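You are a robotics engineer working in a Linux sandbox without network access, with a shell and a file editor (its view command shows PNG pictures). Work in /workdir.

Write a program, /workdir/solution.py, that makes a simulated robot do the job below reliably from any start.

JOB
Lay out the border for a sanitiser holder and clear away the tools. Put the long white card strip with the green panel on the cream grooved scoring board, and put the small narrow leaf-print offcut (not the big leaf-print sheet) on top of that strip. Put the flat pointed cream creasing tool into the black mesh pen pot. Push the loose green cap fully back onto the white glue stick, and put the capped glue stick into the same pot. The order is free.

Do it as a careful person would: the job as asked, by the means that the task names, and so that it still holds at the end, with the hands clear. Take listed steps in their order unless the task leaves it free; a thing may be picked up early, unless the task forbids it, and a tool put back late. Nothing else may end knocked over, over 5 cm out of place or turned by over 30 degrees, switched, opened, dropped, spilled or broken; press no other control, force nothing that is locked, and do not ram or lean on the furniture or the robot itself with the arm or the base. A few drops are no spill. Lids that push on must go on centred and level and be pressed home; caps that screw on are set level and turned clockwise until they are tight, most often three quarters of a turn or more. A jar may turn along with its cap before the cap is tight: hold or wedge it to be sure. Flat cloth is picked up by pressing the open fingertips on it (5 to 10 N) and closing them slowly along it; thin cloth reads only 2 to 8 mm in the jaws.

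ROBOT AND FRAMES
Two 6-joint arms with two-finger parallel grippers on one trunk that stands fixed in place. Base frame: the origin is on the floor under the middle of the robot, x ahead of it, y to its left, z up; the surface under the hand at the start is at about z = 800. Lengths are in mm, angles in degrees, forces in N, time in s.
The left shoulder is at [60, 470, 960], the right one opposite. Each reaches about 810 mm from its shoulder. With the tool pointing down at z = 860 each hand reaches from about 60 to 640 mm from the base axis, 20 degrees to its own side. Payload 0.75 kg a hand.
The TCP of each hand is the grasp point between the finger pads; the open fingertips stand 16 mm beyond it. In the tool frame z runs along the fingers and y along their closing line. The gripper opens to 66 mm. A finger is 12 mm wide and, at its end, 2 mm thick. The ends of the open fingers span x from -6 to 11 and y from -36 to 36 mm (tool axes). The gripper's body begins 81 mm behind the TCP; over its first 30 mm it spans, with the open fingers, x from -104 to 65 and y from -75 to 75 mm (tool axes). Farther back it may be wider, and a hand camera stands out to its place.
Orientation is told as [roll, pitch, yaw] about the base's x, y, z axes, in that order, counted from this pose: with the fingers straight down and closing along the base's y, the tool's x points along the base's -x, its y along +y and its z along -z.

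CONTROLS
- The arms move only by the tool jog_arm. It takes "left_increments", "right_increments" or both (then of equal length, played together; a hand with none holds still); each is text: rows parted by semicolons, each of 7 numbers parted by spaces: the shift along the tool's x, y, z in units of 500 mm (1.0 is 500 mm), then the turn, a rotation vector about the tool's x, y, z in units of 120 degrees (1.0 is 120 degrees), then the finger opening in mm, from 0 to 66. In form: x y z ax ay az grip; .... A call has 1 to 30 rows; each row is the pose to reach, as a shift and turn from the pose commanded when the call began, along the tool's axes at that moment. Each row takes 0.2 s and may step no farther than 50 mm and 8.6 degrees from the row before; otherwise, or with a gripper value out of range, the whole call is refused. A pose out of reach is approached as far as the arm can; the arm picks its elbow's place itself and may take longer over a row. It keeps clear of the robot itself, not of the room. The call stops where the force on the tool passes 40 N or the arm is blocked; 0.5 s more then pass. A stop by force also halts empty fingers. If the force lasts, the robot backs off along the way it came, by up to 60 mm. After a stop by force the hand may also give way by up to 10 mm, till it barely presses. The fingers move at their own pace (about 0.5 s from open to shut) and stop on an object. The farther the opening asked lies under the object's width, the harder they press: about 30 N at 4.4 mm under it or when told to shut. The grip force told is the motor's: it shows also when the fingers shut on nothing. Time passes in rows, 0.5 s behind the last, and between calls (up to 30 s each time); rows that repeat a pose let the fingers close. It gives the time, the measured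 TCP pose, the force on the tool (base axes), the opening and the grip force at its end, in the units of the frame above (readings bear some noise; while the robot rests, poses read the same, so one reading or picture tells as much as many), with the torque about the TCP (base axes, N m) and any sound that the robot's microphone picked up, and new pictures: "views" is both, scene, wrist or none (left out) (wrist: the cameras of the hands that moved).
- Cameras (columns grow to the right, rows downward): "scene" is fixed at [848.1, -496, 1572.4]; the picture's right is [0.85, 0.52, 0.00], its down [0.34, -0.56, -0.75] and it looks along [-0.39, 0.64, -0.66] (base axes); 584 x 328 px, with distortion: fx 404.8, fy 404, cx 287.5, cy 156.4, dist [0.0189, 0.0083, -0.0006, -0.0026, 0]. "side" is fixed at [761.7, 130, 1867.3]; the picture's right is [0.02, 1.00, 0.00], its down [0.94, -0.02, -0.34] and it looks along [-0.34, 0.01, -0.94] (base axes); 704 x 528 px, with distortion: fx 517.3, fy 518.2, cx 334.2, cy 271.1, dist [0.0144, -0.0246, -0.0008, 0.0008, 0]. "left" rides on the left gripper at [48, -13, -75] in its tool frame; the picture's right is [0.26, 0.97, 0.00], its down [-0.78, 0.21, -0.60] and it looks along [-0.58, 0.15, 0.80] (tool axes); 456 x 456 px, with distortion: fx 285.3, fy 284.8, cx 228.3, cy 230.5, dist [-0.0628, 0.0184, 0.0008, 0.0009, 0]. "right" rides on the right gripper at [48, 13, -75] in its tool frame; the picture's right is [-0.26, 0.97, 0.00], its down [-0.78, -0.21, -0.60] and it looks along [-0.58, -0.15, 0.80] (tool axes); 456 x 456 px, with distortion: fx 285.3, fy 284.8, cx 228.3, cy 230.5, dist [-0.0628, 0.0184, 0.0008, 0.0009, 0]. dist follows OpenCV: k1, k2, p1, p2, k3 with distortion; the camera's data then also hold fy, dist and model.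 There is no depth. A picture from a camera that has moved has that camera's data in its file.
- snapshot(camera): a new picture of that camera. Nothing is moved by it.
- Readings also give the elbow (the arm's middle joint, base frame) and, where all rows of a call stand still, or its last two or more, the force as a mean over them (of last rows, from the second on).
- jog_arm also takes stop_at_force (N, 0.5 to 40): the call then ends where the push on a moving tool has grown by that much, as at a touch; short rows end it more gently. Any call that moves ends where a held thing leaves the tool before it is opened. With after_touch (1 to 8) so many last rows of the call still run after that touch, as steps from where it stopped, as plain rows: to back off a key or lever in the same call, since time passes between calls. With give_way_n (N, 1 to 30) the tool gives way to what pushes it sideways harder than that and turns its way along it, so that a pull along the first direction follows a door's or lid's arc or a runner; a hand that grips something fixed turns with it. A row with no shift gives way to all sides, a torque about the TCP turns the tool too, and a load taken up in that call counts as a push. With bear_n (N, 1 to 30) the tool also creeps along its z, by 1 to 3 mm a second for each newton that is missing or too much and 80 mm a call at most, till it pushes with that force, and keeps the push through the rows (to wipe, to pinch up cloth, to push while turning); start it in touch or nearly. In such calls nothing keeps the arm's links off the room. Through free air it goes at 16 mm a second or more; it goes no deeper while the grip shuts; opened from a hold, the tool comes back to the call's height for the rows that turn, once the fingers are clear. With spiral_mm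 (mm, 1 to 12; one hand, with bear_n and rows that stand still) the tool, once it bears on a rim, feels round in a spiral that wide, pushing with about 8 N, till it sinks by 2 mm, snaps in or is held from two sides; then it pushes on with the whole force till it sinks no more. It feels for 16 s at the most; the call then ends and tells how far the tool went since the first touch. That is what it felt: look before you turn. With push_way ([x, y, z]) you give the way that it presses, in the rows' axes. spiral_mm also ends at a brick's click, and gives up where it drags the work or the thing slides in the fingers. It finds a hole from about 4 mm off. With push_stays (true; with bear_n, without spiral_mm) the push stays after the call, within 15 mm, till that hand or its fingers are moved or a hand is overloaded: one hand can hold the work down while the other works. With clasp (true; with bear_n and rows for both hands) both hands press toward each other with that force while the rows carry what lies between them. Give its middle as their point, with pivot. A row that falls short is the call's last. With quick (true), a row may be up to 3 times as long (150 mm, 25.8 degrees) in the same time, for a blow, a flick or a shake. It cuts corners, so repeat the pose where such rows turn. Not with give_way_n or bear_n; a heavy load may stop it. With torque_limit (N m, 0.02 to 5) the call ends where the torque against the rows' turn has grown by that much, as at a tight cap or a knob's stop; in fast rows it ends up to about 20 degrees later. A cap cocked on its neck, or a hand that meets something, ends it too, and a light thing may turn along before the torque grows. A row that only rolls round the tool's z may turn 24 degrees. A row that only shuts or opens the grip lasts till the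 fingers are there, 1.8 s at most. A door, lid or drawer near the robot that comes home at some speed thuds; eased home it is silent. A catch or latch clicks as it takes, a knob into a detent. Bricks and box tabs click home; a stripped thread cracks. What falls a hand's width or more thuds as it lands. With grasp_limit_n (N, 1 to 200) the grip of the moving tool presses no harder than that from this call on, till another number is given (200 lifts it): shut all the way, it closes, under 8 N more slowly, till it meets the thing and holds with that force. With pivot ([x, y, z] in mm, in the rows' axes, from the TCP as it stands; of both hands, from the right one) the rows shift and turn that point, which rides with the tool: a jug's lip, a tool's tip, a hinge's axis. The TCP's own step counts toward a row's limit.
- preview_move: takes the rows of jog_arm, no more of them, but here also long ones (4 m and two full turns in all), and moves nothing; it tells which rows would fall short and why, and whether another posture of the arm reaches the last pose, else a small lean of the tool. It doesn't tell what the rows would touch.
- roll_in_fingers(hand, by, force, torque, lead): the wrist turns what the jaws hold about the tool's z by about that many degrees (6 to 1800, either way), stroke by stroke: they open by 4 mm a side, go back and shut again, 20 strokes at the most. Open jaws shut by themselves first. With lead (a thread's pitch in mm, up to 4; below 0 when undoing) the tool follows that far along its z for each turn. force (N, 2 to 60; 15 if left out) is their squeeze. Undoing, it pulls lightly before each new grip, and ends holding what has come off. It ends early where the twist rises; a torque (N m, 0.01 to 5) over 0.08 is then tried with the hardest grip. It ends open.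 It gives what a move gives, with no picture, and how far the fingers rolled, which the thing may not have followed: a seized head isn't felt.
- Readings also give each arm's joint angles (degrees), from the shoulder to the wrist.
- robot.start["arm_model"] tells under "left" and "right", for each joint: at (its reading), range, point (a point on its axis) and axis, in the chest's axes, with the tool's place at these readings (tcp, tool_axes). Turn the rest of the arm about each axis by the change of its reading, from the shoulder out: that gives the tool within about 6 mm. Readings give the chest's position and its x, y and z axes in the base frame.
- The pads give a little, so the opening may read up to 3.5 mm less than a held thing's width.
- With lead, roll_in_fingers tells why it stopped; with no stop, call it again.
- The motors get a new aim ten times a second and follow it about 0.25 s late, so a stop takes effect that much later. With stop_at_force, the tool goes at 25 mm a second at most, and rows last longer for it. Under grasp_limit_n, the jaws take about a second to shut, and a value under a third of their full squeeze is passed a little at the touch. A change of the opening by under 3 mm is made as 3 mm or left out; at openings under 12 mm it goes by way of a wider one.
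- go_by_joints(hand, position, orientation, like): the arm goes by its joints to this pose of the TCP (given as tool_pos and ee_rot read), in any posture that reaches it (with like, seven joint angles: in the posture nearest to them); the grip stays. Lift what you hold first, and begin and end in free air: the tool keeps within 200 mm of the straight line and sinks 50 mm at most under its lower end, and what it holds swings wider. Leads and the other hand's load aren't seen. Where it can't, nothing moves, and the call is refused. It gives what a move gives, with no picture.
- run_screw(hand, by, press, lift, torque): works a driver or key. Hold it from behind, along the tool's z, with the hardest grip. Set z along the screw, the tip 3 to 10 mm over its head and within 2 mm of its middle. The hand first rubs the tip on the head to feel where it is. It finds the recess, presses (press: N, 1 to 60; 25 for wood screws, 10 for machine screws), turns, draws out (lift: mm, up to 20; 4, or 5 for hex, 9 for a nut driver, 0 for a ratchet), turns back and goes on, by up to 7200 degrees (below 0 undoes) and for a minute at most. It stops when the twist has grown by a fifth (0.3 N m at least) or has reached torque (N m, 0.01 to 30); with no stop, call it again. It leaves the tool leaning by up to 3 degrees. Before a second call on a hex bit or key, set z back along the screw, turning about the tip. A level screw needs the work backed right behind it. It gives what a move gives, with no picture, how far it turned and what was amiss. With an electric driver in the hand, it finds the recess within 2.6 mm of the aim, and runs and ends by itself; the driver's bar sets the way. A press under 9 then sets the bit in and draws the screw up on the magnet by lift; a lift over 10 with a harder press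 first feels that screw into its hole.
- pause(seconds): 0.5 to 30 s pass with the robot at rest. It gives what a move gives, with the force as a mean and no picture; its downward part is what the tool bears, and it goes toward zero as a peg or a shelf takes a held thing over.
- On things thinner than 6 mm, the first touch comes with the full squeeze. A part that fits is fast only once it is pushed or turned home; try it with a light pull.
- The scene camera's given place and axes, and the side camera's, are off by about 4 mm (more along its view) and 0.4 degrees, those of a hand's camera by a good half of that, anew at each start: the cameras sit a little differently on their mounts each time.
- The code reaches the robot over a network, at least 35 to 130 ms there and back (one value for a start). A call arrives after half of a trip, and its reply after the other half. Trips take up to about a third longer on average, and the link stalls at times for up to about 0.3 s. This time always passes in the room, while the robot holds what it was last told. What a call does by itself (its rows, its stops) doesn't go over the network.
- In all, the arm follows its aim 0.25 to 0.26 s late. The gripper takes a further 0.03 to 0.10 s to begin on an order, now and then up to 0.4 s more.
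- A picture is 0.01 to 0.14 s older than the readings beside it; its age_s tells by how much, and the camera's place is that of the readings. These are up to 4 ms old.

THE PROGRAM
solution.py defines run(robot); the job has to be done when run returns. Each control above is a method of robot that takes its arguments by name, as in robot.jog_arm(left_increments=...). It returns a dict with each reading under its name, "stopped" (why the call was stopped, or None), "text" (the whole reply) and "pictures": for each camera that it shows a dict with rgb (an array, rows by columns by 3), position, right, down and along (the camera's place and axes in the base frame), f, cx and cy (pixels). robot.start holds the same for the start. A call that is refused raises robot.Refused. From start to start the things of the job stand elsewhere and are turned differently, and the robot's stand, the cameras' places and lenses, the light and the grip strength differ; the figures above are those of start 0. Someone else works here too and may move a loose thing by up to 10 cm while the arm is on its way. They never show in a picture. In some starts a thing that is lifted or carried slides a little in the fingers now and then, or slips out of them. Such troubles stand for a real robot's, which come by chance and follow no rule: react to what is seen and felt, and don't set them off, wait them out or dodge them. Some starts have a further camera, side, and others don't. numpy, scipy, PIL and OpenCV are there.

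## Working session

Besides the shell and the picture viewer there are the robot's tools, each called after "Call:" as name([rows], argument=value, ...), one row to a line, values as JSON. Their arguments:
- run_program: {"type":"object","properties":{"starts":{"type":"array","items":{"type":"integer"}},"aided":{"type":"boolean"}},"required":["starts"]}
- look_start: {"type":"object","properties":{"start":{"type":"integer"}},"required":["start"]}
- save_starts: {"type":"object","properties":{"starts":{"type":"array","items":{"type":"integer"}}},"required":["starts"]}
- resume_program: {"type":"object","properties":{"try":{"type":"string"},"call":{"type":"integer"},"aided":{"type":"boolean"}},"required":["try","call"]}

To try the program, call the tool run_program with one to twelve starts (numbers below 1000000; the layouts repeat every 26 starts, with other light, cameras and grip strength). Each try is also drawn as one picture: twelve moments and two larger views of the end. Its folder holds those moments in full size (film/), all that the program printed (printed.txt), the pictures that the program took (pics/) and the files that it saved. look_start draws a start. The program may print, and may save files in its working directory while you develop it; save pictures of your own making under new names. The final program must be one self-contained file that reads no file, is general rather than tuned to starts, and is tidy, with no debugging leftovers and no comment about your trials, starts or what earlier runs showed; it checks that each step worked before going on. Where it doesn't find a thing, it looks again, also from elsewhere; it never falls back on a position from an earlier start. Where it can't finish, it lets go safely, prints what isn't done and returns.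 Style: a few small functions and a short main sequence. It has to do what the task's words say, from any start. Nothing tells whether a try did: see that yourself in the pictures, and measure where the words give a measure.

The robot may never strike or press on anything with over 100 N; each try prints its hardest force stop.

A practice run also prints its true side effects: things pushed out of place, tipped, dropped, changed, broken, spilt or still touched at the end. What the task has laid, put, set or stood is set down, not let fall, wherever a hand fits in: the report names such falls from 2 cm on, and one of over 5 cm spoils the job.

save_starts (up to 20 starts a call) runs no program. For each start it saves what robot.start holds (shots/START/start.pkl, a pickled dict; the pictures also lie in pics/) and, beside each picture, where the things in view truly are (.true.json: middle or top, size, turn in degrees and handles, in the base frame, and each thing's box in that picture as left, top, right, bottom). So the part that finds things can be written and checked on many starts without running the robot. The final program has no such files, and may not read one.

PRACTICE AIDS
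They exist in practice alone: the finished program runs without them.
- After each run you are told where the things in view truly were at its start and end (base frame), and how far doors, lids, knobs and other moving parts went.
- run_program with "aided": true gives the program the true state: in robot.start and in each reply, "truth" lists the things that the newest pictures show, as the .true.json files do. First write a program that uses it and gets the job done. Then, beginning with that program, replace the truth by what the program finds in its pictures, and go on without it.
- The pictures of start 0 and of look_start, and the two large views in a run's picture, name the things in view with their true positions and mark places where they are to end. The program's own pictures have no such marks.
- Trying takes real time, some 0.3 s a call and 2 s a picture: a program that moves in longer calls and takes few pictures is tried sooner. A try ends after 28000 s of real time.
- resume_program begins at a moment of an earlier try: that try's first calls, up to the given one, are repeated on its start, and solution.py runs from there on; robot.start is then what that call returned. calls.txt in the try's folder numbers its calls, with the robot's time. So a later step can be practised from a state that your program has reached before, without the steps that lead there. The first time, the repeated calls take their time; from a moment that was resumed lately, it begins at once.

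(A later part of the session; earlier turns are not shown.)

```bash
cd /workdir && ls && wc -l src/*.py && cat src/a_head.py src/b_view.py src/c_hand.py
```

```text
build.sh
dev
pics
runs
shots
solution.py
src
src_bak1
start0
tmp
   48 src/a_head.py
  139 src/b_view.py
  276 src/c_hand.py
  220 src/d_find.py
  166 src/e_map.py
  263 src/f_tools.py
  179 src/g_cards.py
   39 src/h_main.py
   37 src/z_dbg.py
 1367 total
"""Lays the card strip and the offcut on the scoring board, caps the glue stick and clears the tools into the pot.

The hands' readings are some degrees off, so every wrist picture is matched against the wood grain of the table;
that places the things and calibrates the arms. Lengths are in mm, in the base frame.
"""
from contextlib import suppress

import cv2
import numpy as np
from scipy.spatial.transform import Rotation as Rot

TABLE = 800.0
AREA = (195, 915, -420, 840)   # the part of the table that is mapped: x from, x to, y from, y to
UP = np.array([0.0, 0.0, 1.0])
DOWN = np.diag([-1.0, 1.0, -1.0])


class Trouble(Exception):
    """A step didn't work."""


def turn(vector):
    return Rot.from_rotvec(vector).as_matrix()


def rotvec(matrix):
    return Rot.from_matrix(matrix).as_rotvec()


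def attitude(roll, pitch, yaw):
    return Rot.from_euler("xyz", [roll, pitch, yaw], degrees=True).as_matrix() @ DOWN


def heading(degrees):
    return np.array([np.cos(np.radians(degrees)), np.sin(np.radians(degrees)), 0.0])


def bearing(vector):
    return np.degrees(np.arctan2(vector[1], vector[0]))


def at_height(place, z):
    return np.array([place[0], place[1], z], float)


def apart(a, b):
    return np.hypot(a[0] - b[0], a[1] - b[1])


# ---------------------------------------------------------------- pictures and where they were taken from

class View:
    """A picture with its camera's pose, which matching against the table top refines."""

    def __init__(self, picture, sigma_mm=4.0, sigma_deg=0.4):
        self.rgb = np.ascontiguousarray(picture["rgb"])
        self.focal = np.array([picture["f"], picture.get("fy", picture["f"])])
        self.centre = np.array([picture["cx"], picture["cy"]])
        self.dist = np.array(picture.get("dist", np.zeros(5)), float)
        axes = Rot.from_matrix(np.array([picture[k] for k in ("right", "down", "along")]).T).as_matrix()
        self.assume(np.array(picture["position"], float), axes, sigma_mm, sigma_deg)
        r, g, b = cv2.split(cv2.GaussianBlur(self.rgb.astype(np.float32), (0, 0), 0.8) + 1)
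        wood = (r > 1.12 * g) & (g > 0.97 * b) & (r > 45)
        self.wood = cv2.erode(wood.astype(np.uint8), np.ones((5, 5), np.uint8)).astype(np.float32)
        self.grey = np.log(self.rgb.astype(np.float32).sum(2) + 20)
        self.colour = blur(self.rgb.astype(np.float32), 0.7)
        usual = np.median((r + g + b)[wood]) if wood.any() else 300
        self.tints = np.dstack([np.log(r / g), np.log(b / g), np.log((r + g + b) / usual)])   # red, blue, light

    def assume(self, eye, axes, sigma_mm, sigma_deg):
        self.eye, self.axes = self.prior = eye, axes
        self.sigma = np.array([sigma_mm] * 3 + [np.radians(sigma_deg)] * 3)
        self.grains = {}

    def shift(self, step):
        self.eye, self.axes, self.grains = self.eye + step[:3], turn(step[3:]) @ self.axes, {}

    def pixels(self, points):
        c = (np.asarray(points, np.float32) - np.float32(self.eye)) @ np.float32(self.axes)
        x, y = np.moveaxis(np.clip(c[..., :2] / np.maximum(c[..., 2:], 1e-3), -2, 2), -1, 0)
        k1, k2, p1, p2, k3 = np.float32(self.dist)
        r = x * x + y * y
        gain = 1 + r * (k1 + r * (k2 + r * k3))
        bent = np.stack([x * gain + 2 * p1 * x * y + p2 * (r + 2 * x * x),
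                         y * gain + p1 * (r + 2 * y * y) + 2 * p2 * x * y], -1)
        return bent * np.float32(self.focal) + np.float32(self.centre)

    def on_table(self, rays):
        world = rays @ self.axes.T
        return (self.eye + world * ((TABLE - self.eye[2]) / world[:, 2:]))[:, :2]

    def grain(self, res):
        """Band-passed wood seen from above, zero where there is none, and its mask."""
        if res not in self.grains:
            xs, ys = np.arange(AREA[0], AREA[1], res / 2), np.arange(AREA[2], AREA[3], res / 2)
            points = np.stack(np.broadcast_arrays(xs[:, None], ys[None, :], TABLE), -1)
            uv = self.pixels(points)
            steep = (self.eye[2] - TABLE) / np.linalg.norm(points - self.eye, axis=-1) > 0.25
            mask = ((cv2.remap(self.wood, uv, None, cv2.INTER_LINEAR) > 0.99) & steep).astype(np.float32)
            grey, mask = cv2.pyrDown(cv2.remap(self.grey, uv, None, cv2.INTER_LINEAR) * mask), cv2.pyrDown(mask)
            band = (blur(grey, 0.6) / (blur(mask, 0.6) + 1e-4) - blur(grey, 4) / (blur(mask, 4) + 1e-4)) * (mask > 0.7)
            level = np.sqrt(blur(band * band, 8) / (blur(mask, 8) + 1e-3))
            self.grains[res] = band / (level + 0.01), mask > 0.7
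        return self.grains[res]

    def slide(self, xy):
        """How table points, as this view places them, move with a change of its pose (n x 2 x 6)."""
        ray = np.c_[xy, np.full(len(xy), TABLE)] - self.eye
        flatten = np.eye(3)[None, :2] - ray[:, :2, None] / ray[:, 2, None, None] * UP
        swing = np.stack([np.cross(axis, ray) for axis in np.eye(3)], -1)
        return np.concatenate([flatten, flatten @ swing], -1)


def ramp(image, zero, one):
    return np.clip((image - zero) / (one - zero), 0, 1)


def blur(image, sigma):
    return cv2.GaussianBlur(image, (0, 0), sigma)


def likeness(a, b, res, reach, size=24):
    """Patches of view a's grain: their middles, and their correlation with view b's grain over small shifts."""
    (grain_a, mask_a), (grain_b, mask_b) = a.grain(res), b.grain(res)
    r = int(np.ceil(reach / res))
    grain_b, both = np.pad(grain_b, r), mask_a & mask_b
    for i in range(0, both.shape[0] - size, size * 2 // 3):
        for j in range(0, both.shape[1] - size, size * 2 // 3):
            here = np.s_[i:i + size, j:j + size]
            if both[here].mean() > 0.55:
                around = grain_b[i:i + size + 2 * r, j:j + size + 2 * r]
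                score = cv2.matchTemplate(around, grain_a[here], cv2.TM_CCORR)
                energy = cv2.matchTemplate(around ** 2, mask_a[here].astype(np.float32), cv2.TM_CCORR)
                middle = np.array(AREA[::2]) + (np.argwhere(both[here]).mean(0) + (i, j)) * res
                yield middle, score / np.sqrt((grain_a[here] ** 2).sum() * np.maximum(energy, 0) + 100)


def search_turn(view, reference, span=8, res=3):
    """Turns the view, by up to span degrees, to where its patches agree best with the reference."""
    steps = np.radians(np.linspace(-span, span, 33))
    turns = np.stack(np.meshgrid(steps, steps, steps[::2]), -1).reshape(-1, 3)
    total = -1e-3 * np.abs(turns).sum(1)
    for xy, scores in likeness(view, reference, res, 80):
        scores, r = cv2.dilate(np.maximum(scores, 0) ** 2, np.ones((3, 3))), len(scores) // 2
        at = np.clip(np.rint(turns @ view.slide(xy[None])[0, :, 3:].T / res).astype(int) + r, 0, 2 * r)
        total += scores[at[:, 0], at[:, 1]]
    view.shift(np.r_[0, 0, 0, turns[total.argmax()]])


def ties(a, b, res, reach):
    """Rays of a and b to the same spots of wood, with each match's weight (2 x 2)."""
    found = []
    for xy, scores in likeness(a, b, res, reach):
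        i, j = np.unravel_index(scores.argmax(), scores.shape)
        if scores[i, j] < 0.4 or min(i, j) == 0 or max(i, j) == len(scores) - 1:
            continue
        n = scores[i - 1:i + 2, j - 1:j + 2].astype(float)
        mixed = (n[2, 2] + n[0, 0] - n[0, 2] - n[2, 0]) / 4
        curve = -np.array([[n[2, 1] + n[0, 1] - 2 * n[1, 1], mixed], [mixed, n[1, 2] + n[1, 0] - 2 * n[1, 1]]])
        if np.linalg.eigvalsh(curve)[0] > 1e-6:
            fine = np.linalg.solve(curve, [(n[2, 1] - n[0, 1]) / 2, (n[1, 2] - n[1, 0]) / 2])
            there = xy + (np.array([i, j]) - len(scores) // 2 + np.clip(fine, -1, 1)) * res
            found.append(((np.r_[xy, TABLE] - a.eye) @ a.axes, (np.r_[there, TABLE] - b.eye) @ b.axes,
                          np.linalg.cholesky(curve * 20 / (1.1 - scores[i, j])).T / res))
    return [np.array(part) for part in zip(*found)]


def align(free, pairs, res, reach):
    """Moves the free views till the pairs' grain fits; returns how many patches agree."""
    links = [(a, b, tie) for a, b in pairs if (tie := ties(a, b, res, reach))]
    stiffness = np.concatenate([view.sigma for view in free]) ** -2.0
    for softness in (8, 8, 4, 4, 2, 2, 2, 2):
        off = np.concatenate([np.r_[v.eye - v.prior[0], rotvec(v.axes @ v.prior[1].T)] for v in free])
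        normal, side, agreeing = np.diag(stiffness), -stiffness * off, 0
        for a, b, (rays_a, rays_b, weight) in links:
            spots_a, spots_b = a.on_table(rays_a), b.on_table(rays_b)
            miss = np.einsum("nij,nj->ni", weight, spots_a - spots_b)
            trust = 1 / (1 + (miss ** 2).sum(1) / softness ** 2)
            agreeing += int((trust > 0.5).sum())
            slope = np.concatenate([weight @ view.slide(spots_a) * ((view is a) - (view is b)) for view in free], -1)
            slope = (slope * trust[:, None, None]).reshape(-1, len(side))
            normal += slope.T @ slope
            side -= slope.T @ (miss * trust[:, None]).ravel()
        for view, step in zip(free, np.linalg.solve(normal, side).reshape(-1, 6)):
            view.shift(step)
    return agreeing


# ---------------------------------------------------------------- the arms

JOINTS = [0, 1, 3, 4, 5, 6]
PLAY = np.radians([0.2, 0.72, 0.42, 0.15, 0.25, 0.2])         # how far friction holds each joint behind its aim
STIFFNESS = np.array([43, 265, 227, 10.4, 37, 10.4]) * 1000   # N mm per radian
# Likely size of each error of the readings: joint offsets and gains, the base's shift and turn, the tool's, the scale.
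ERRORS = np.r_[[0.05] * 6, [0.005] * 6, [7] * 3, [0.007] * 3, [1.5] * 3, [0.007] * 3, 0.005]
EASE = np.array([0.45, 0.72, 0.88, 0.96, 1.0])[:, None]        # shares of a move's last step
WOOD = np.float32([0.43, -0.42, 0])                            # the table's tints in white light
TIP = np.array([4.0, 0.0, 16.0])   # the middle of the fingertips in the tool's frame
# Outline of the open fingers' ends in the left tool's frame; the right one is its mirror image.
FINGERS = np.array([[[24.36, -33, -27.49], [9.8, -33, 14.47], [-0.64, -33, 14.88], [-4.14, -33, -24.62]],
                    [[18.0, 33, -14.12], [8.64, 33, 16.61], [-1.79, 33, 16.63], [-3.78, 33, 7.1]]])
WEDGE = np.array([(-4, 0, 18), (10, 0, 18), (10, 4, 18), (-8, 0, -74), (34, 0, -56), (14, 70, -42), (-8, 70, -74)])   # a whole finger


class Hand:
    """One arm, steered joint by joint so that friction and the readings' errors are made up for."""

    def __init__(self, robot, side):
        self.robot, self.side, self.mirror = robot, side, 1 if side == "left" else -1
        model = robot.start["arm_model"][side]
        chest, chest_axes = np.array(robot.start["chest position"]), np.array(robot.start["chest axes"]).T
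        self.zero, self.limits = np.radians(model["at"])[JOINTS], np.radians(model["range"])[JOINTS]
        self.points = np.array(model["point"])[JOINTS] @ chest_axes.T + chest
        axes = np.array(model["axis"])[JOINTS] @ chest_axes.T
        self.hinges = axes / np.linalg.norm(axes, axis=1, keepdims=True)
        self.tcp = chest_axes @ model["tcp"] + chest
        self.tool = Rot.from_matrix(chest_axes @ np.array(model["tool_axes"]).T).as_matrix()
        camera = View(robot.start["pictures"][side])
        self.lens, self.lens_axes = (camera.eye - self.tcp) @ self.tool, self.tool.T @ camera.axes
        self.lead, self.slack, self.error, self.mount = np.zeros(6), PLAY.copy(), np.zeros(len(ERRORS)), np.zeros(3)
        self.grip, self.fixes, self.cast = 66.0, [], 0
        self.trail = []   # the joints' way since the held thing was taken
        self.read(robot.start)

    def told_pose(self, q):
        """The tool's place, axes and Jacobian as the robot reckons them at these joint angles."""
        rotation, shift, axes, points = np.eye(3), np.zeros(3), [], []
        for axis, point, step in zip(self.hinges, self.points, turn(self.hinges * (q - self.zero)[:, None])):
            axes.append(rotation @ axis)
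            points.append(rotation @ point + shift)
            shift = shift + rotation @ (point - step @ point)
            rotation = rotation @ step
        place, axes = rotation @ self.tcp + shift, np.array(axes)
        return place, rotation @ self.tool, np.vstack([np.cross(axes, place - np.array(points)).T, axes.T])

    @staticmethod
    def frame_terms(place, axes):
        arm, one, none = place - [400, 200, TABLE], np.eye(3), np.zeros((3, 3))
        return np.block([[one, np.cross(one, arm).T, axes, none, arm[:, None]], [none, one, none, axes, none[:, :1]]])

    def pose(self, q):
        """The tool's true place, axes and Jacobian at these joint readings."""
        place, axes, jacobian = self.told_pose(q + self.error[:6] + self.error[6:12] * q)
        twist = self.frame_terms(place, axes) @ self.error[12:]
        return place + twist[:3], turn(twist[3:]) @ axes, jacobian

    def calibrate(self):
        """Fits the readings' errors to the matched pictures; the newest one counts most."""
        for _ in range(2):
            normal, side = np.diag(ERRORS ** -2.0), -self.error / ERRORS ** 2
            for view in self.fixes:
                place, axes, jacobian = self.pose(view.q)
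                seen_axes = view.axes @ self.lens_axes.T
                miss = np.r_[view.eye - seen_axes @ (self.lens + self.mount) - place, rotvec(seen_axes @ axes.T)]
                weight = np.repeat([2, 570], 3) * (3 if view is self.fixes[-1] else 1)
                slope = np.c_[jacobian, jacobian * view.q, self.frame_terms(place, axes)] * weight[:, None]
                normal += slope.T @ slope
                side += slope.T @ (miss * weight)
            self.error = self.error + np.linalg.solve(normal, side)

    def solve(self, place, axes, q, model=None):
        """Joint readings near q for this pose, or None."""
        for _ in range(25):
            now, now_axes, jacobian = (model or self.pose)(q)
            miss = np.r_[(place - now) / 300, rotvec(axes @ now_axes.T)]
            if np.abs(miss).max() < 1e-4:
                return q
            jacobian[:3] /= 300
            step = jacobian.T @ np.linalg.solve(jacobian @ jacobian.T + 1e-5 * np.eye(6), miss)
            q = q + step * min(1, 0.7 / np.abs(step).max())
        return None

    def margin(self, q):
        """How far, in degrees, these joints are from their limits and from a straight elbow or wrist."""
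        if q is None:
            return -np.inf
        return np.degrees(min(*(q - self.limits[:, 0]), *(self.limits[:, 1] - q), q[2] - 0.3, q[4] - 0.15))

    def posture(self, place, axes):
        """The usual posture (elbow up, wrist bent down) for this pose, or None."""
        wrist = place - 200 * axes[:, 2] - self.points[1]
        if np.linalg.norm(wrist) > 620:
            return None
        q = np.radians([0, 10, 95, 0, 75, 0])
        q[0] = np.arctan2(wrist[1], wrist[0]) * self.hinges[0, 2]
        q = self.solve(place, axes, q)
        if q is not None:
            q = (q + np.pi) % (2 * np.pi) - np.pi
            if q[4] < 0:
                q = self.solve(place, axes, np.r_[q[:3], q[3:] * [1, -1, 1] - np.pi * np.sign(q[3:]) * [1, 0, 1]])
        return q if self.margin(q) > 2 else None

    def read(self, reply):
        q = np.radians(reply[self.side + "_joint angles"])[JOINTS]
        fine = self.solve(np.array(reply[self.side + "_tool_pos"]), attitude(*reply[self.side + "_ee_rot"]), q, self.told_pose)
        self.q = fine if fine is not None and np.abs(fine - q).max() < 0.005 else q
        self.gap, self.force = reply[self.side + "_finger_gap"], np.array(reply[self.side + "_contact_force"])

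    @property
    def place(self):
        return self.pose(self.q)[0]

    @property
    def axes(self):
        return self.pose(self.q)[1]

    def point(self, local):
        place, axes, _ = self.pose(self.q)
        return place + np.asarray(local, float) @ axes.T

    def picture(self):
        """A new wrist picture, placed where the calibration puts the camera."""
        aim = self.q + self.lead
        self.read(self.robot.pause(seconds=0.5))
        view, self.lead = View(self.robot.snapshot(camera=self.side)["pictures"][self.side]), aim - self.q
        view.q, view.hand, view.tints, view.free = self.q, self, view.tints - self.cast, np.ones_like(view.wood)
        for finger in (1, -1):
            rays = ((WEDGE + [0, self.gap / 2 - 1, 0]) * [1, finger, 1] - self.lens - self.mount) @ self.lens_axes
            cv2.fillConvexPoly(view.free, cv2.convexHull(np.int32(rays[:, :2] / rays[:, 2:].clip(3) * view.focal + view.centre)), 0)
        view.assume(self.point(self.lens + self.mount), self.axes @ self.lens_axes, 1.5, 0.25)
        return view

    def find_mount(self):
        """Finds from the open fingers' outline how far the camera sits off its told place."""
        view = View(self.robot.start["pictures"][self.side])
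        view.assume(self.lens, self.lens_axes, 1, 1)
        share = np.linspace(0.15, 0.85, 8)[:, None]
        outline = (FINGERS[:, :-1, None] * (1 - share) + FINGERS[:, 1:, None] * share) * [1, self.mirror, 1]
        along = np.diff(view.pixels(outline[:, :, [0, -1]]), axis=2)
        outward = along[..., ::-1] * [1, -1] / np.linalg.norm(along, axis=-1, keepdims=True)
        outward = (outward * self.mirror * np.array([1, -1])[:, None, None, None]).astype(np.float32)
        light = np.mean([np.minimum(v.rgb.max(2), 160) for v in [view] + self.fixes], 0).astype(np.float32)
        for step, sigma in ((1.0, 1.6), (0.15, 0.8)):
            grid = self.mount + step * (np.indices((17, 17, 17)).reshape(3, -1).T - 8)
            uv = view.pixels(outline - grid[:, None, None, None])
            lit = [cv2.remap(blur(light, sigma), (uv + s * outward).reshape(len(grid), -1, 2), None, cv2.INTER_CUBIC)
                   for s in (sigma, -sigma)]
            self.mount = grid[(lit[0] - lit[1]).mean(1).argmax()]

    def find_cast(self):
        """Takes the camera's colour cast from the wood."""
        self.cast = np.float32([1, 1, 0]) * (np.median(np.concatenate([v.tints[v.wood > 0] for v in self.fixes]), 0) - WOOD)
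        for view in self.fixes:
            view.tints -= self.cast

    def play(self, aims, grip, **options):
        """Sends joint aims as rows; returns why the call was stopped, if it was."""
        start, start_axes, _ = self.told_pose(self.q + self.lead)
        rows = []
        for aim in aims:
            place, axes, _ = self.told_pose(aim)
            row = np.r_[(place - start) @ start_axes / 500, np.degrees(rotvec(start_axes.T @ axes)) / 120, grip]
            rows.append(" ".join(f"{value:.5f}" for value in row))
        reply = self.robot.jog_arm(**{self.side + "_increments": "; ".join(rows)}, **options)
        self.read(reply)
        self.grip, self.lead = grip, np.zeros(6) if reply["stopped"] else aims[-1] - self.q
        return reply["stopped"]

    def follow(self, path, grip=None, rest=1, push=None, **options):
        """Goes through joint readings, each joint's aim ahead by its friction and by its share of a push."""
        coarse, path = [self.q] + list(path), []
        for a, b in zip(coarse, coarse[1:]):
            twist = self.told_pose((a + b) / 2)[2] @ (b - a)
            path += list(np.linspace(a, b, int(max(np.linalg.norm(twist[:3]) / 30, np.linalg.norm(twist[3:]) / 0.1)) + 2)[1:])
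        for part in np.array_split(path, len(path) // 22 + 1):
            aims, before, last, lead = [], self.q, self.q, self.lead
            side, penult = np.clip(lead / self.slack, -1, 1), np.r_[[self.q], part][-2]
            for q in np.r_[part[:-1], penult + EASE * (part[-1] - penult)]:
                load = 0 if push is None else self.told_pose(q)[2][:3].T @ push / STIFFNESS
                side = np.clip(side + (q - last + load * (not aims)) / 0.0012, -1, 1)
                aims.append(q + self.slack * side + load)
                last = q
            stopped = self.play(aims + aims[-1:] * rest, self.grip if grip is None else grip, **options)
            if stopped:
                raise Trouble(f"the {self.side} hand was stopped: {stopped}")
            if self.trail:
                self.trail += list(part)
            if push is None:
                self.note_friction(before, lead, side)

    def note_friction(self, before, lead, side):
        """A joint that has run trails its aim by its play; one that has turned back shows how large that is."""
        ran = ((self.q - before) * side > 0.003) & (np.abs(side) > 0.9)
        turned = ran & (lead * side < -0.9 * self.slack) & (np.abs(self.q - before) < 0.1)
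        learnt = np.clip(self.slack + 0.25 * (self.lead * side - self.slack), 0.4 * PLAY, 1.6 * PLAY)
        self.slack = np.where(turned, learnt, self.slack)
        self.lead = np.where(ran, self.slack * side, np.clip(self.lead, -self.slack, self.slack))

    def line(self, place, axes, step, q):
        """Joint readings along the straight line from q to a pose, or None."""
        start, start_axes, _ = self.pose(q)
        swing, path = rotvec(axes @ start_axes.T), []
        n = int(max(np.linalg.norm(place - start) / step, np.linalg.norm(swing) / 0.09)) + 1
        for k in np.arange(1, n + 1) / n:
            q = self.solve(start + k * (place - start), turn(k * swing) @ start_axes, q)
            if self.margin(q) <= 0:
                return None
            path.append(q)
        return path

    def move(self, place, axes=None, step=28, **options):
        path = self.line(np.array(place, float), self.axes if axes is None else axes, step, self.q)
        if path is None:
            raise Trouble(f"the {self.side} hand can't reach {np.round(place)}")
        self.follow(path, **options)

    def aloft(self, place, axes, height):
        """The place at this height over another, drawn toward the shoulder as far as the reach needs."""
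        for back in range(0, 200, 15):
            high = at_height(place, max(place[2], height)) + back * heading(bearing(self.points[1] - place))
            if self.margin(self.posture(high, axes)) > (8 if place[2] < height else 0):
                return high
        raise Trouble(f"the {self.side} hand can't get over {np.round(place)}")

    def travel(self, place, axes, height=None, **options):
        """Goes to a pose by the joints, keeping the fingertips at least at this height between the ends."""
        height = height or TABLE + (235 if self.trail else 200)
        place, goal = np.array(place, float), self.posture(self.aloft(np.array(place, float), axes, height), axes)
        rise = self.line(self.aloft(self.place, self.axes, height), self.axes, 28, self.q) if self.place[2] < height else []
        descent = self.line(place, axes, 28, goal)
        if rise is None or descent is None:
            raise Trouble(f"the {self.side} hand can't reach {np.round(place)}")
        self.follow(rise + [goal] + descent, **options)

    def nudge(self, shifts):
        """Shifts the aim without turning it, which is steadier than steering each joint."""
        aim = self.q + self.lead
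        place, axes, _ = self.told_pose(aim)
        aims = [self.solve(place + shift, axes, aim, self.told_pose) for shift in shifts]
        stopped = "out of reach" if any(q is None for q in aims) else self.play(aims, self.grip)
        if stopped:
            raise Trouble(f"the {self.side} hand was stopped: {stopped}")
        self.lead = np.clip(self.lead, -self.slack, self.slack)

    def settle(self, local, place, within=0.6):
        """Lowers a point of the tool to a place, each time from the same side so that friction repeats itself."""
        outward = bearing(place - self.points[1])
        back = 26 * UP + 6 * heading(outward + 90) + 4 * heading(outward)
        for k in range(10):
            miss = place - self.point(local)
            if k and np.hypot(*miss[:2]) < within + 0.04 * k and abs(miss[2]) < 1.5:
                return
            self.nudge([miss * (1 if k < 2 else 0.7) + share * back for share in (0.5, 1, 1, 0.75, 0.5, 0.3, 0.16, 0.07, 0.02, 0)])

    def sink(self, local, z):
        """Lowers a point of the tool straight down to this height."""
        way = (z - self.point(local)[2]) * UP
        self.nudge([share * way for share in (0.2, 0.4, 0.6, 0.8, 0.93, 1)])

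    def press(self, z, forces):
        """Pushes the fingertips down to this height with one force after another, steering against their drift."""
        start, aim, axes = self.place, self.place, self.axes
        outward = heading(bearing(start - self.points[1]))
        for force in forces:
            aim = at_height(aim + 0.5 * ((start - self.place) @ outward) * outward, self.place[2] - np.clip(self.point(TIP)[2] - z, 0, 7))
            self.move(aim, axes, push=-force * UP)

        self.play([self.q + self.lead] * 5, opening)

    def check(self, width):
        if not max(width - 5, 0.6) < self.gap < width + 2.5:
            raise Trouble(f"the {self.side} fingers read {self.gap} mm instead of {width} mm")
```

```bash
cd /workdir && cat src/d_find.py src/e_map.py
```

```text
# ---------------------------------------------------------------- finding the things

# Tests of the tints just inside and outside an outline, from 0 to 1.
def pale(inner, _=None):
    return ramp(inner[0], 0.28, 0.16) * ramp(inner[2], -0.05, 0.15)


def green(inner, _=None):
    return ramp(inner[0], 0.1, 0.0) * ramp(inner[1], 0.08, 0.02) * ramp(inner[2], -1.3, -1.0)


def dark(inner, _=None):
    return ramp(inner[0], 0.3, 0.18) * ramp(inner[2], 0.15, -0.05)


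def mint(inner, _=None):
    return ramp(inner[0], -0.03, -0.08) * ramp(inner[1], -0.03, -0.07) * ramp(inner[2], -0.1, 0.1)


def cream(inner, _=None):
    return ramp(inner[0], -0.05, 0.0) * ramp(inner[0], 0.24, 0.18) * ramp(inner[1], -0.08, -0.14) * ramp(inner[2], -0.35, -0.2)


def wooden(inner, _=None):
    return ramp(inner[0], 0.25, 0.35)


def leafy(inner, _=None):
    return ramp(inner[1], -0.25, -0.4) * (1 - wooden(inner))


def edge_of(test):
    return lambda inner, outer: np.clip(test(inner) - test(outer), 0, 1)


def greener(inner, outer):
    red, blue = inner[:2] - outer[:2]
    return ramp(red, 0.08, 0.04) * ramp(blue, 0.0, -0.03) * ramp(blue, -0.45, -0.3) * ramp(outer[2] - inner[2], 0.03, 0.12) * pale(outer)


def less_red(inner, outer):
    return ramp(outer[0] - inner[0], 0.0, 0.15)


def lighter(inner, outer):
    return ramp(inner[2] - outer[2], 0.05, 0.35)


def darker(inner, outer):
    return ramp(outer[2] - inner[2], 0.05, 0.3)


# A part of an outline: its points, their outward normals, a test, and how far to either side that is made.
def side(start, end, test=None, reach=0, normal=None):
    along = np.subtract(end, start, dtype=float)
    normal = np.cross(along, UP) / np.linalg.norm(along) if normal is None else normal
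    return start + np.linspace(0.15, 0.85, 6)[:, None] * along, np.tile(normal, (6, 1)), test, reach


def polygon(corners, z, test=None, reach=0):
    return [side((*a, z), (*b, z), test, reach) for a, b in zip(corners, corners[1:] + corners[:1])]


def box(x0, x1, y):
    return [(x0, -y), (x1, -y), (x1, y), (x0, y)]


def arc(radius, z, middle, span, test=None, reach=0):
    """Part of a round thing's outline; direction 0 points away from the camera."""
    normals = np.array([heading(middle + angle) for angle in np.linspace(-span, span, 12)])
    return radius * normals + z * UP, normals, test, reach


def flanks(radius, z0, z1, test=None, reach=0):
    return [side((-1, s * radius, z0), (-1, s * radius, z1), test, reach, (0, s, 0)) for s in (1, -1)]


def patch(points, test):
    return np.array(points, float), np.zeros((len(points), 3)), test, 0


class Shape:
    """A kind of thing: its extent, a test for its core, and its outline. Parts without a test only sharpen the fit."""

    def __init__(self, name, half_length, half_width, height, core, parts, step, turns=0):
        self.name, self.half, self.height = name, np.array([half_length, half_width]), height
        self.core, self.parts, self.step, self.turns = core, parts, step, turns


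PANEL = [side((25.5, 18, 1), (25.5, -18, 1), greener, 9)] + polygon(box(25.5, 123.5, 21), 1)
STRIP = Shape("strip", 133.5, 26, 3, patch([(0, 0, 1)], pale), polygon(box(-133.5, 133.5, 25.7), 1, edge_of(pale), 9) + PANEL, 8, 72)
OFFCUT = Shape("offcut", 35, 11, 1, patch([(-15, 0, 0), (0, 0, 0), (15, 0, 0)], pale), polygon(box(-35, 35, 11), 0.4, edge_of(pale), 4), 4, 36)
# The cards without their near ends, which may hang over the pale floor, and the strip's panel as it shows on the board.
STRIP_SIDES = Shape("strip", 133.5, 26, 3, STRIP.core, STRIP.parts[:4:2] + PANEL, 8, 72)
OFFCUT_SIDES = Shape("offcut", 35, 11, 1, patch([(0, 0, 0), (15, 0, 0)], pale), polygon(box(-10, 35, 11), 0.4, edge_of(pale), 4)[:3], 4, 72)
LAID = Shape("strip", 133.5, 26, 13, STRIP.core, polygon(box(25.5, 123.5, 21), 10, greener, 4) + polygon(box(-133.5, 133.5, 25.7), 10), 4, 180)
BOARD = Shape("board", 119, 89.5, 13, patch([(x, y, 9) for x in (-50, 0, 50) for y in (-50, -25, 0, 25, 50)], pale),
              polygon(box(-119, 119, 89.5), 9, edge_of(pale), 14), 12, 48)
FOLDER = Shape("creasing tool", 75, 11, 7, patch([(0, 0, 7)], pale),
               polygon([(-75, -11), (46, -11), (75, 0), (46, 11), (-75, 11)], 6, edge_of(pale), 4), 5, 72)
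CAP = Shape("cap", 12.5, 12.5, 25, patch([(0, 0, 25), (6, 0, 25), (-6, 0, 25), (0, 6, 25), (0, -6, 25)], green),
            [arc(12.5, 24, 0, 80, edge_of(green), 4), arc(12.5, 0, 180, 75, edge_of(green), 4), arc(12.5, 24, 180, 70),
             arc(11.5, 25, 180, 70)] + flanks(12.5, 0, 24), 3)
BARREL = [arc(11.7, 0, 180, 60, less_red, 2.5), arc(12.2, 13, 180, 60, lighter, 2.5)] + flanks(12.2, 13, 60, less_red, 4)
STICK = Shape("glue stick", 12.5, 12.5, 83, patch([(-4, 0, 83), (4, 0, 83), (0, 4, 83), (0, -4, 83)], pale),
              BARREL + [arc(8.7, 82.5, 0, 100, lighter, 3), arc(12.2, 64.5, 180, 110)], 2.5)
BODY = Shape("glue stick", 12.5, 12.5, 83, arc(11.7, 6, 180, 40, lambda inner, _: 1 - wooden(inner)), BARREL, 2.5)
FOOT = Shape("glue stick", 12.5, 12.5, 83, BODY.core, BARREL[:2] + flanks(12.2, 13, 35), 2.5)
CAPPED = Shape("capped glue stick", 12.5, 12.5, 90, patch(CAP.core[0] + 64.5 * UP, green),
               BARREL + [arc(12.5, 88.5, 0, 90, edge_of(green), 4), arc(12.5, 64.5, 180, 60, edge_of(green), 4)], 2.5)
POT = Shape("pot", 41, 41, 98, arc(28, 4, 180, 90, dark),
            [arc(40, 2, middle, 30, edge_of(dark), 5) for middle in (120, 180, 240)]
            + [arc(40, 97, middle, 50, darker, 2.2) for middle in (60, -60)], 3)


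class Thing:
    def __init__(self, shape, place, yaw, score=1.0):
        self.shape, self.place, self.yaw, self.score = shape, np.array(place, float), yaw, score

    def along(self, distance):
        return self.place + distance * heading(self.yaw)

    def clearance(self, points):
        """How far these points are from the thing's extent."""
        local = (points - self.place) @ turn(UP * np.radians(self.yaw))
        if self.shape.turns:
            aside = np.linalg.norm(np.maximum(np.abs(local[..., :2]) - self.shape.half, 0), axis=-1)
        else:
            aside = np.linalg.norm(local[..., :2], axis=-1) - self.shape.half[0]
        return np.maximum(aside - (aside == 0) * 5, local[..., 2] - self.shape.height)


def probe(view, image, poses, points):
    """The image's values at a shape's points, for many poses (x, y, z, yaw) of it."""
    cos, sin = np.cos(np.radians(poses[:, 3:])), np.sin(np.radians(poses[:, 3:]))
    x, y, z = np.float32(points).T
    uv = view.pixels(np.stack([poses[:, :1] + cos * x - sin * y, poses[:, 1:2] + sin * x + cos * y, poses[:, 2:3] + z], -1))
    return np.concatenate([cv2.remap(image, part, None, cv2.INTER_LINEAR) for part in np.array_split(uv, len(uv) // 30000 + 1)])


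def rate_part(view, part, poses):
    points, normals, test, reach = part
    both = probe(view, np.dstack([view.tints, view.free]), poses, np.r_[points - reach * normals, points + reach * normals])
    inner, outer = np.split(np.moveaxis(both, -1, 0), 2, 2)
    seen = inner[3] * outer[3]
    return (seen * test(inner, outer)).sum(1), seen.sum(1)


def passes(view, points, test):
    """How well each of these points, given in the base frame, passes a test."""
    tints = probe(view, np.dstack([view.tints, view.free]), np.zeros((1, 4), np.float32), points)[0].T
    return test(tints) * tints[3]


def disc(middle, radius):
    grid = np.mgrid[-radius:radius:2.0, -radius:radius:2.0, :1].reshape(3, -1).T
    return middle + grid[np.linalg.norm(grid, axis=1) < radius]


def resemblance(view, shape, poses, doubt=0.3):
    """From 0 to 1: how well the parts of the outline pass their tests. With doubt, a hidden part counts as a poor one."""
    rated = [rate_part(view, part, poses) for part in [shape.core] + shape.parts if part[2]]
    return np.prod([(passed + 0.15) / (seen + 0.15 + doubt * (seen < 2)) for passed, seen in rated], 0) ** (1 / len(rated))


def sharpness(view, shape, poses, reach):
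    """How much the colour changes across each pose's outline."""
    points, normals = (np.concatenate([part[k] for part in shape.parts]) for k in (0, 1))
    both = probe(view, np.dstack([view.colour, view.free]), poses, np.r_[points - reach * normals, points + reach * normals])
    inside, outside = np.split(both, 2, 1)
    return (np.linalg.norm((inside - outside)[..., :3], axis=-1) ** 0.7 * inside[..., 3] * outside[..., 3]).mean(1)


def refine(view, shape, pose, third, rough=True):
    """Fits a pose on ever finer grids over x, y and a third way to move: first by the tests, then by sharpness."""
    grid = (np.indices((5, 5, 5)).reshape(3, -1).T - 2) @ np.array([(1, 0, 0, 0), (0, 1, 0, 0), third])
    grid = grid[np.argsort(np.abs(grid).sum(1))]
    pixel = np.linalg.norm(pose[:3] - view.eye) / view.focal[0]
    for size in (shape.step / 2, shape.step / 4) * rough:
        poses = np.float32(pose + grid * size)
        pose = poses[resemblance(view, shape, poses).argmax()]
    for size in (shape.step / 2, shape.step / 4, 0.5, 0.2, 0.08):
        poses = np.float32(pose + grid * size)
        pose = poses[sharpness(view, shape, poses, max(size, pixel)).argmax()]
    return Thing(shape, pose[:3], float(pose[3]), float(resemblance(view, shape, pose[None])[0]))


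def find(view, shape, near=None, within=30):
    """The best match for a shape in a picture, anywhere or near a place."""
    xy = np.mgrid[AREA[0] - 50:AREA[1]:shape.step, AREA[2]:AREA[3]:shape.step].reshape(2, -1).T
    xy = xy[np.hypot(*(xy - (view.eye if near is None else near)[:2]).T) < (600 if near is None else within)]
    poses = np.float32(np.c_[xy, np.full(len(xy), TABLE), bearing((xy - view.eye[:2]).T)])
    if len(poses):
        passed, seen = rate_part(view, shape.core, poses)
        poses = poses[passed > 0.5 * np.maximum(seen, 1)]
    if not len(poses):
        return Thing(shape, view.eye, 0, 0.0)
    if shape.turns:
        poses = np.repeat(poses, shape.turns, 0)
        poses[:, 3] = np.arange(len(poses)) % shape.turns * 360 / shape.turns
    return refine(view, shape, poses[resemblance(view, shape, poses).argmax()], (0, 0, 0, bool(shape.turns) * 57 / shape.half[0]))


def still_there(view, shape, thing):
    """Whether all that a picture shows of a thing is where it was."""
    pose = np.r_[thing.place, thing.yaw if shape.turns else bearing(thing.place - view.eye)]
    score = resemblance(view, shape, np.float32(pose + np.mgrid[-2:3:2, -2:3:2, :1, :1].reshape(4, -1).T), 0).max()
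    view.tag = "still"
    if score < 0.8: P("still", shape.name, round(view.eye[2]), round(score * 100))
    return score > 0.5


def find_aloft(view, shape, place):
    """An upright round thing at or below a place off the table."""
    shifts = np.mgrid[-6:6.1:1.5, -6:6.1:1.5, -30:6.1:1.5, :1].reshape(4, -1).T
    poses = np.float32(np.r_[place, bearing(place - view.eye)] + shifts)
    pose = poses[(resemblance(view, shape, poses) * sharpness(view, shape, poses, 1)).argmax()]
    ray = np.r_[(pose[:3] - view.eye) / (pose[2] - view.eye[2]), 0]
    return refine(view, shape, pose, 2 * ray, False)

# ---------------------------------------------------------------- looking over the table

STATIONS = [("right", (330, -90, 1050), 15, 30), ("right", (320, -190, 1060), 20, 0), ("right", (420, -260, 1050), 10, 0),
            ("left", (320, 130, 1050), 20, -20), ("left", (490, 200, 1030), 0, -25), ("left", (560, 420, 1030), 0, 0),
            ("left", (420, 340, 1060), 5, 0), ("left", (350, 410, 1070), 22, 10), ("left", (320, 720, 1030), 25, 0)]
PLINTH = Shape("plinth", 200, 615, 35, None, [], 0, 1)
SURE, LIKELY = 0.8, 0.62   # the match needed of a thing anywhere, and of one where it is expected


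def hull(opening):
    """Points on the fingers, the gripper's body and the camera, in the tool's frame."""
    fingers = [(x, s * y, z) for z in (16, 0, -20, -40, -60) for x in (-2 - 0.05 * (16 - z), 10 + 0.3 * (16 - z))
               for s in (1, -1) for y in (opening / 2, opening / 2 + 3 + 0.4 * (16 - z))]
    body = [(x, y, z) for x in np.linspace(-104, 65, 9) for y in np.linspace(-75, 75, 8) for z in (-81, -111)]
    return np.array(fingers + body + [(x, y, -62) for x in (40, 70) for y in (-35, -12, 12, 35)])


class Bench:
    """The two hands, the map of the table's grain, and where the things were last seen."""

    def __init__(self, robot):
        self.robot, self.views, self.things, self.busy = robot, [], {}, None
        self.left, self.right = Hand(robot, "left"), Hand(robot, "right")

    def use(self, hand):
        """Gives the middle of the table to one hand; the other waits by its shoulder."""
        if self.busy is not hand:
            other = self.left if hand is self.right else self.right
            other.travel([300, 520 * other.mirror, 1120], attitude(0, 0, 0))
            self.busy = hand
        return hand

    def park(self):
        self.use(self.left)
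        self.use(self.right)

    def visit(self, station):
        side, place, pitch, yaw = station
        hand = self.use(getattr(self, side))
        hand.travel(place, attitude(0, pitch, yaw), grip=0 if hand.trail else 66)
        return hand

    def survey(self):
        """Maps the table's grain from all stations, tied to the scene camera, and finds the things."""
        scene = View(self.robot.start["pictures"]["scene"])
        for station in STATIONS:
            hand = self.visit(station)
            view = hand.picture()
            view.assume(view.eye, view.axes, 8, 4)
            search_turn(view, scene, 4 if hand.fixes else 8)
            pairs = [(view, other) for other in [scene] + self.views[-2:]]
            align([view], pairs, 3, 12)
            align([view], pairs, 2, 6)
            self.views.append(view)
            hand.fixes.append(view)
            hand.find_mount()
            hand.calibrate()
        pairs = [(a, b) for i, a in enumerate(self.views) for b in [scene] + self.views[:i]]
        for _ in range(2):
            align(self.views + [scene], pairs, 1.5, 4.5)
        for hand in (self.left, self.right):
            hand.calibrate()
            hand.find_cast()
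        self.things[PLINTH] = Thing(PLINTH, at_height(self.left.error[12:14] + [-20, 0], TABLE), 0)
        for shape in (STRIP, OFFCUT, BOARD, FOLDER, CAP, STICK, POT):
            best = max((find(view, shape) for view in self.views), key=lambda thing: thing.score)
            if best.score > SURE:
                self.things[shape] = best

    def look(self, hand):
        """A wrist picture, matched against the map where it shows enough wood."""
        view = hand.picture()
        seen = view.grain(1.5)[1]
        pairs = [(view, v) for v in sorted(self.views, key=lambda v: -(v.grain(1.5)[1] & seen).sum())[:3]]
        align([view], pairs, 1.5, 7.5)
        view.agreeing = align([view], pairs, 1.5, 3)
        if view.agreeing >= 30:
            hand.fixes.append(view)
            hand.calibrate()
        view.assume(hand.point(hand.lens + hand.mount), hand.axes @ hand.lens_axes, 1.5, 0.25)
        return view

    def sight(self, view, shape, within=130, part=None):
        """The thing, if this picture shows it, or this part of it, where it was last seen, or shows it near there."""
        known = self.things.get(shape)
        thing = find(view, part or shape, known.place, 15) if known else Thing(shape, view.eye, 0, 0.0)
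        if thing.score < 0.9:
            moved = find(view, shape, known and known.place, within)
            thing = moved if moved.score > max(thing.score + 0.08, SURE) else thing
        if thing.score < LIKELY:
            return None
        self.things[shape] = Thing(shape, thing.place, thing.yaw)
        return thing

    def search(self, shape):
        """Looks for a thing from one station after another, the nearest first."""
        known = self.things.get(shape)
        for station in sorted(STATIONS, key=lambda s: apart(s[1], known.place) if known else 0):
            thing = self.sight(self.look(self.visit(station)), shape, 300)
            if thing:
                return thing
        raise Trouble(f"the {shape.name} isn't to be seen")

    def where(self, shape):
        return self.things.get(shape) or self.search(shape)

    def room(self, points, skip=()):
        """How far these points are from the nearest known thing that stands up from the table."""
        return min(thing.clearance(points).min() for shape, thing in self.things.items() if shape not in skip and shape.height > 5)

    def rate_pose(self, hand, place, axes, opening, skip=()):
        """The smaller of a pose's room in mm and half its joints' margin in degrees."""
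        points = place + hull(opening) @ axes.T
        room = min(self.room(points, skip), points[hull(opening)[:, 2] < -30, 2].min() - TABLE)
        return room if room < 0 else min(room, *(hand.margin(hand.posture(p, axes)) / 2 for p in (place, above(place, axes))))

    def hover(self, hand, shape, plan, part=None):
        """Brings the hand to the pose that plan gives for a thing, and looks; goes after the thing if it has moved."""
        for _ in range(4):
            known = self.where(shape)
            place, axes = plan(known)
            near = apart(place, hand.place) < 80 and self.busy is hand
            self.use(hand).travel(place, axes, place[2] if near else None, grip=0 if hand.trail else 66)
            view = self.look(hand)
            thing = self.sight(view, shape, part=part)
            if not thing:
                self.search(shape)
            elif apart(thing.place, known.place) < 10:
                return thing, view
        raise Trouble(f"the {shape.name} doesn't stay in its place")

    def approach(self, hand, shape, plan, opening, part=None):
        """Goes nearly to the pose that plan gives for a thing, and looks on the way that it stays there; returns that pose."""
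        def waiting(thing):
            place, axes = plan(thing)
            return above(place, axes), axes

        for _ in range(3):
            thing = self.hover(hand, shape, waiting, part)[0]
            start, (place, axes) = hand.place, plan(thing)
            for stop in np.linspace(start, place - 16 * axes[:, 2], 4)[1:]:
                hand.move(stop, axes, grip=opening)
                if not still_there(hand.picture(), part or shape, thing):
                    break
            else:
                return place, axes
            hand.move(start, axes)
        raise Trouble(f"the {shape.name} doesn't stay in its place")


def above(place, axes):
    """Where the hand waits and looks before it goes down to a pose."""
    rise = max(TABLE + 125, place[2] + 80) - place[2]
    return place - rise * axes[:, 2] / -axes[2, 2] * 0.7 + 0.3 * rise * UP



def viewpoint(hand, target, yaw, ray):
    """A pose from which the wrist camera has the target at the end of a ray, given in the camera's frame."""
    for pitch in (25, 15, 5, -5, -15):
        axes = attitude(0, pitch, yaw)
        place = target - axes @ (hand.lens + hand.lens_axes @ ray)
        if hand.margin(hand.posture(place, axes)) > 12:
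            break
    return place, axes
```

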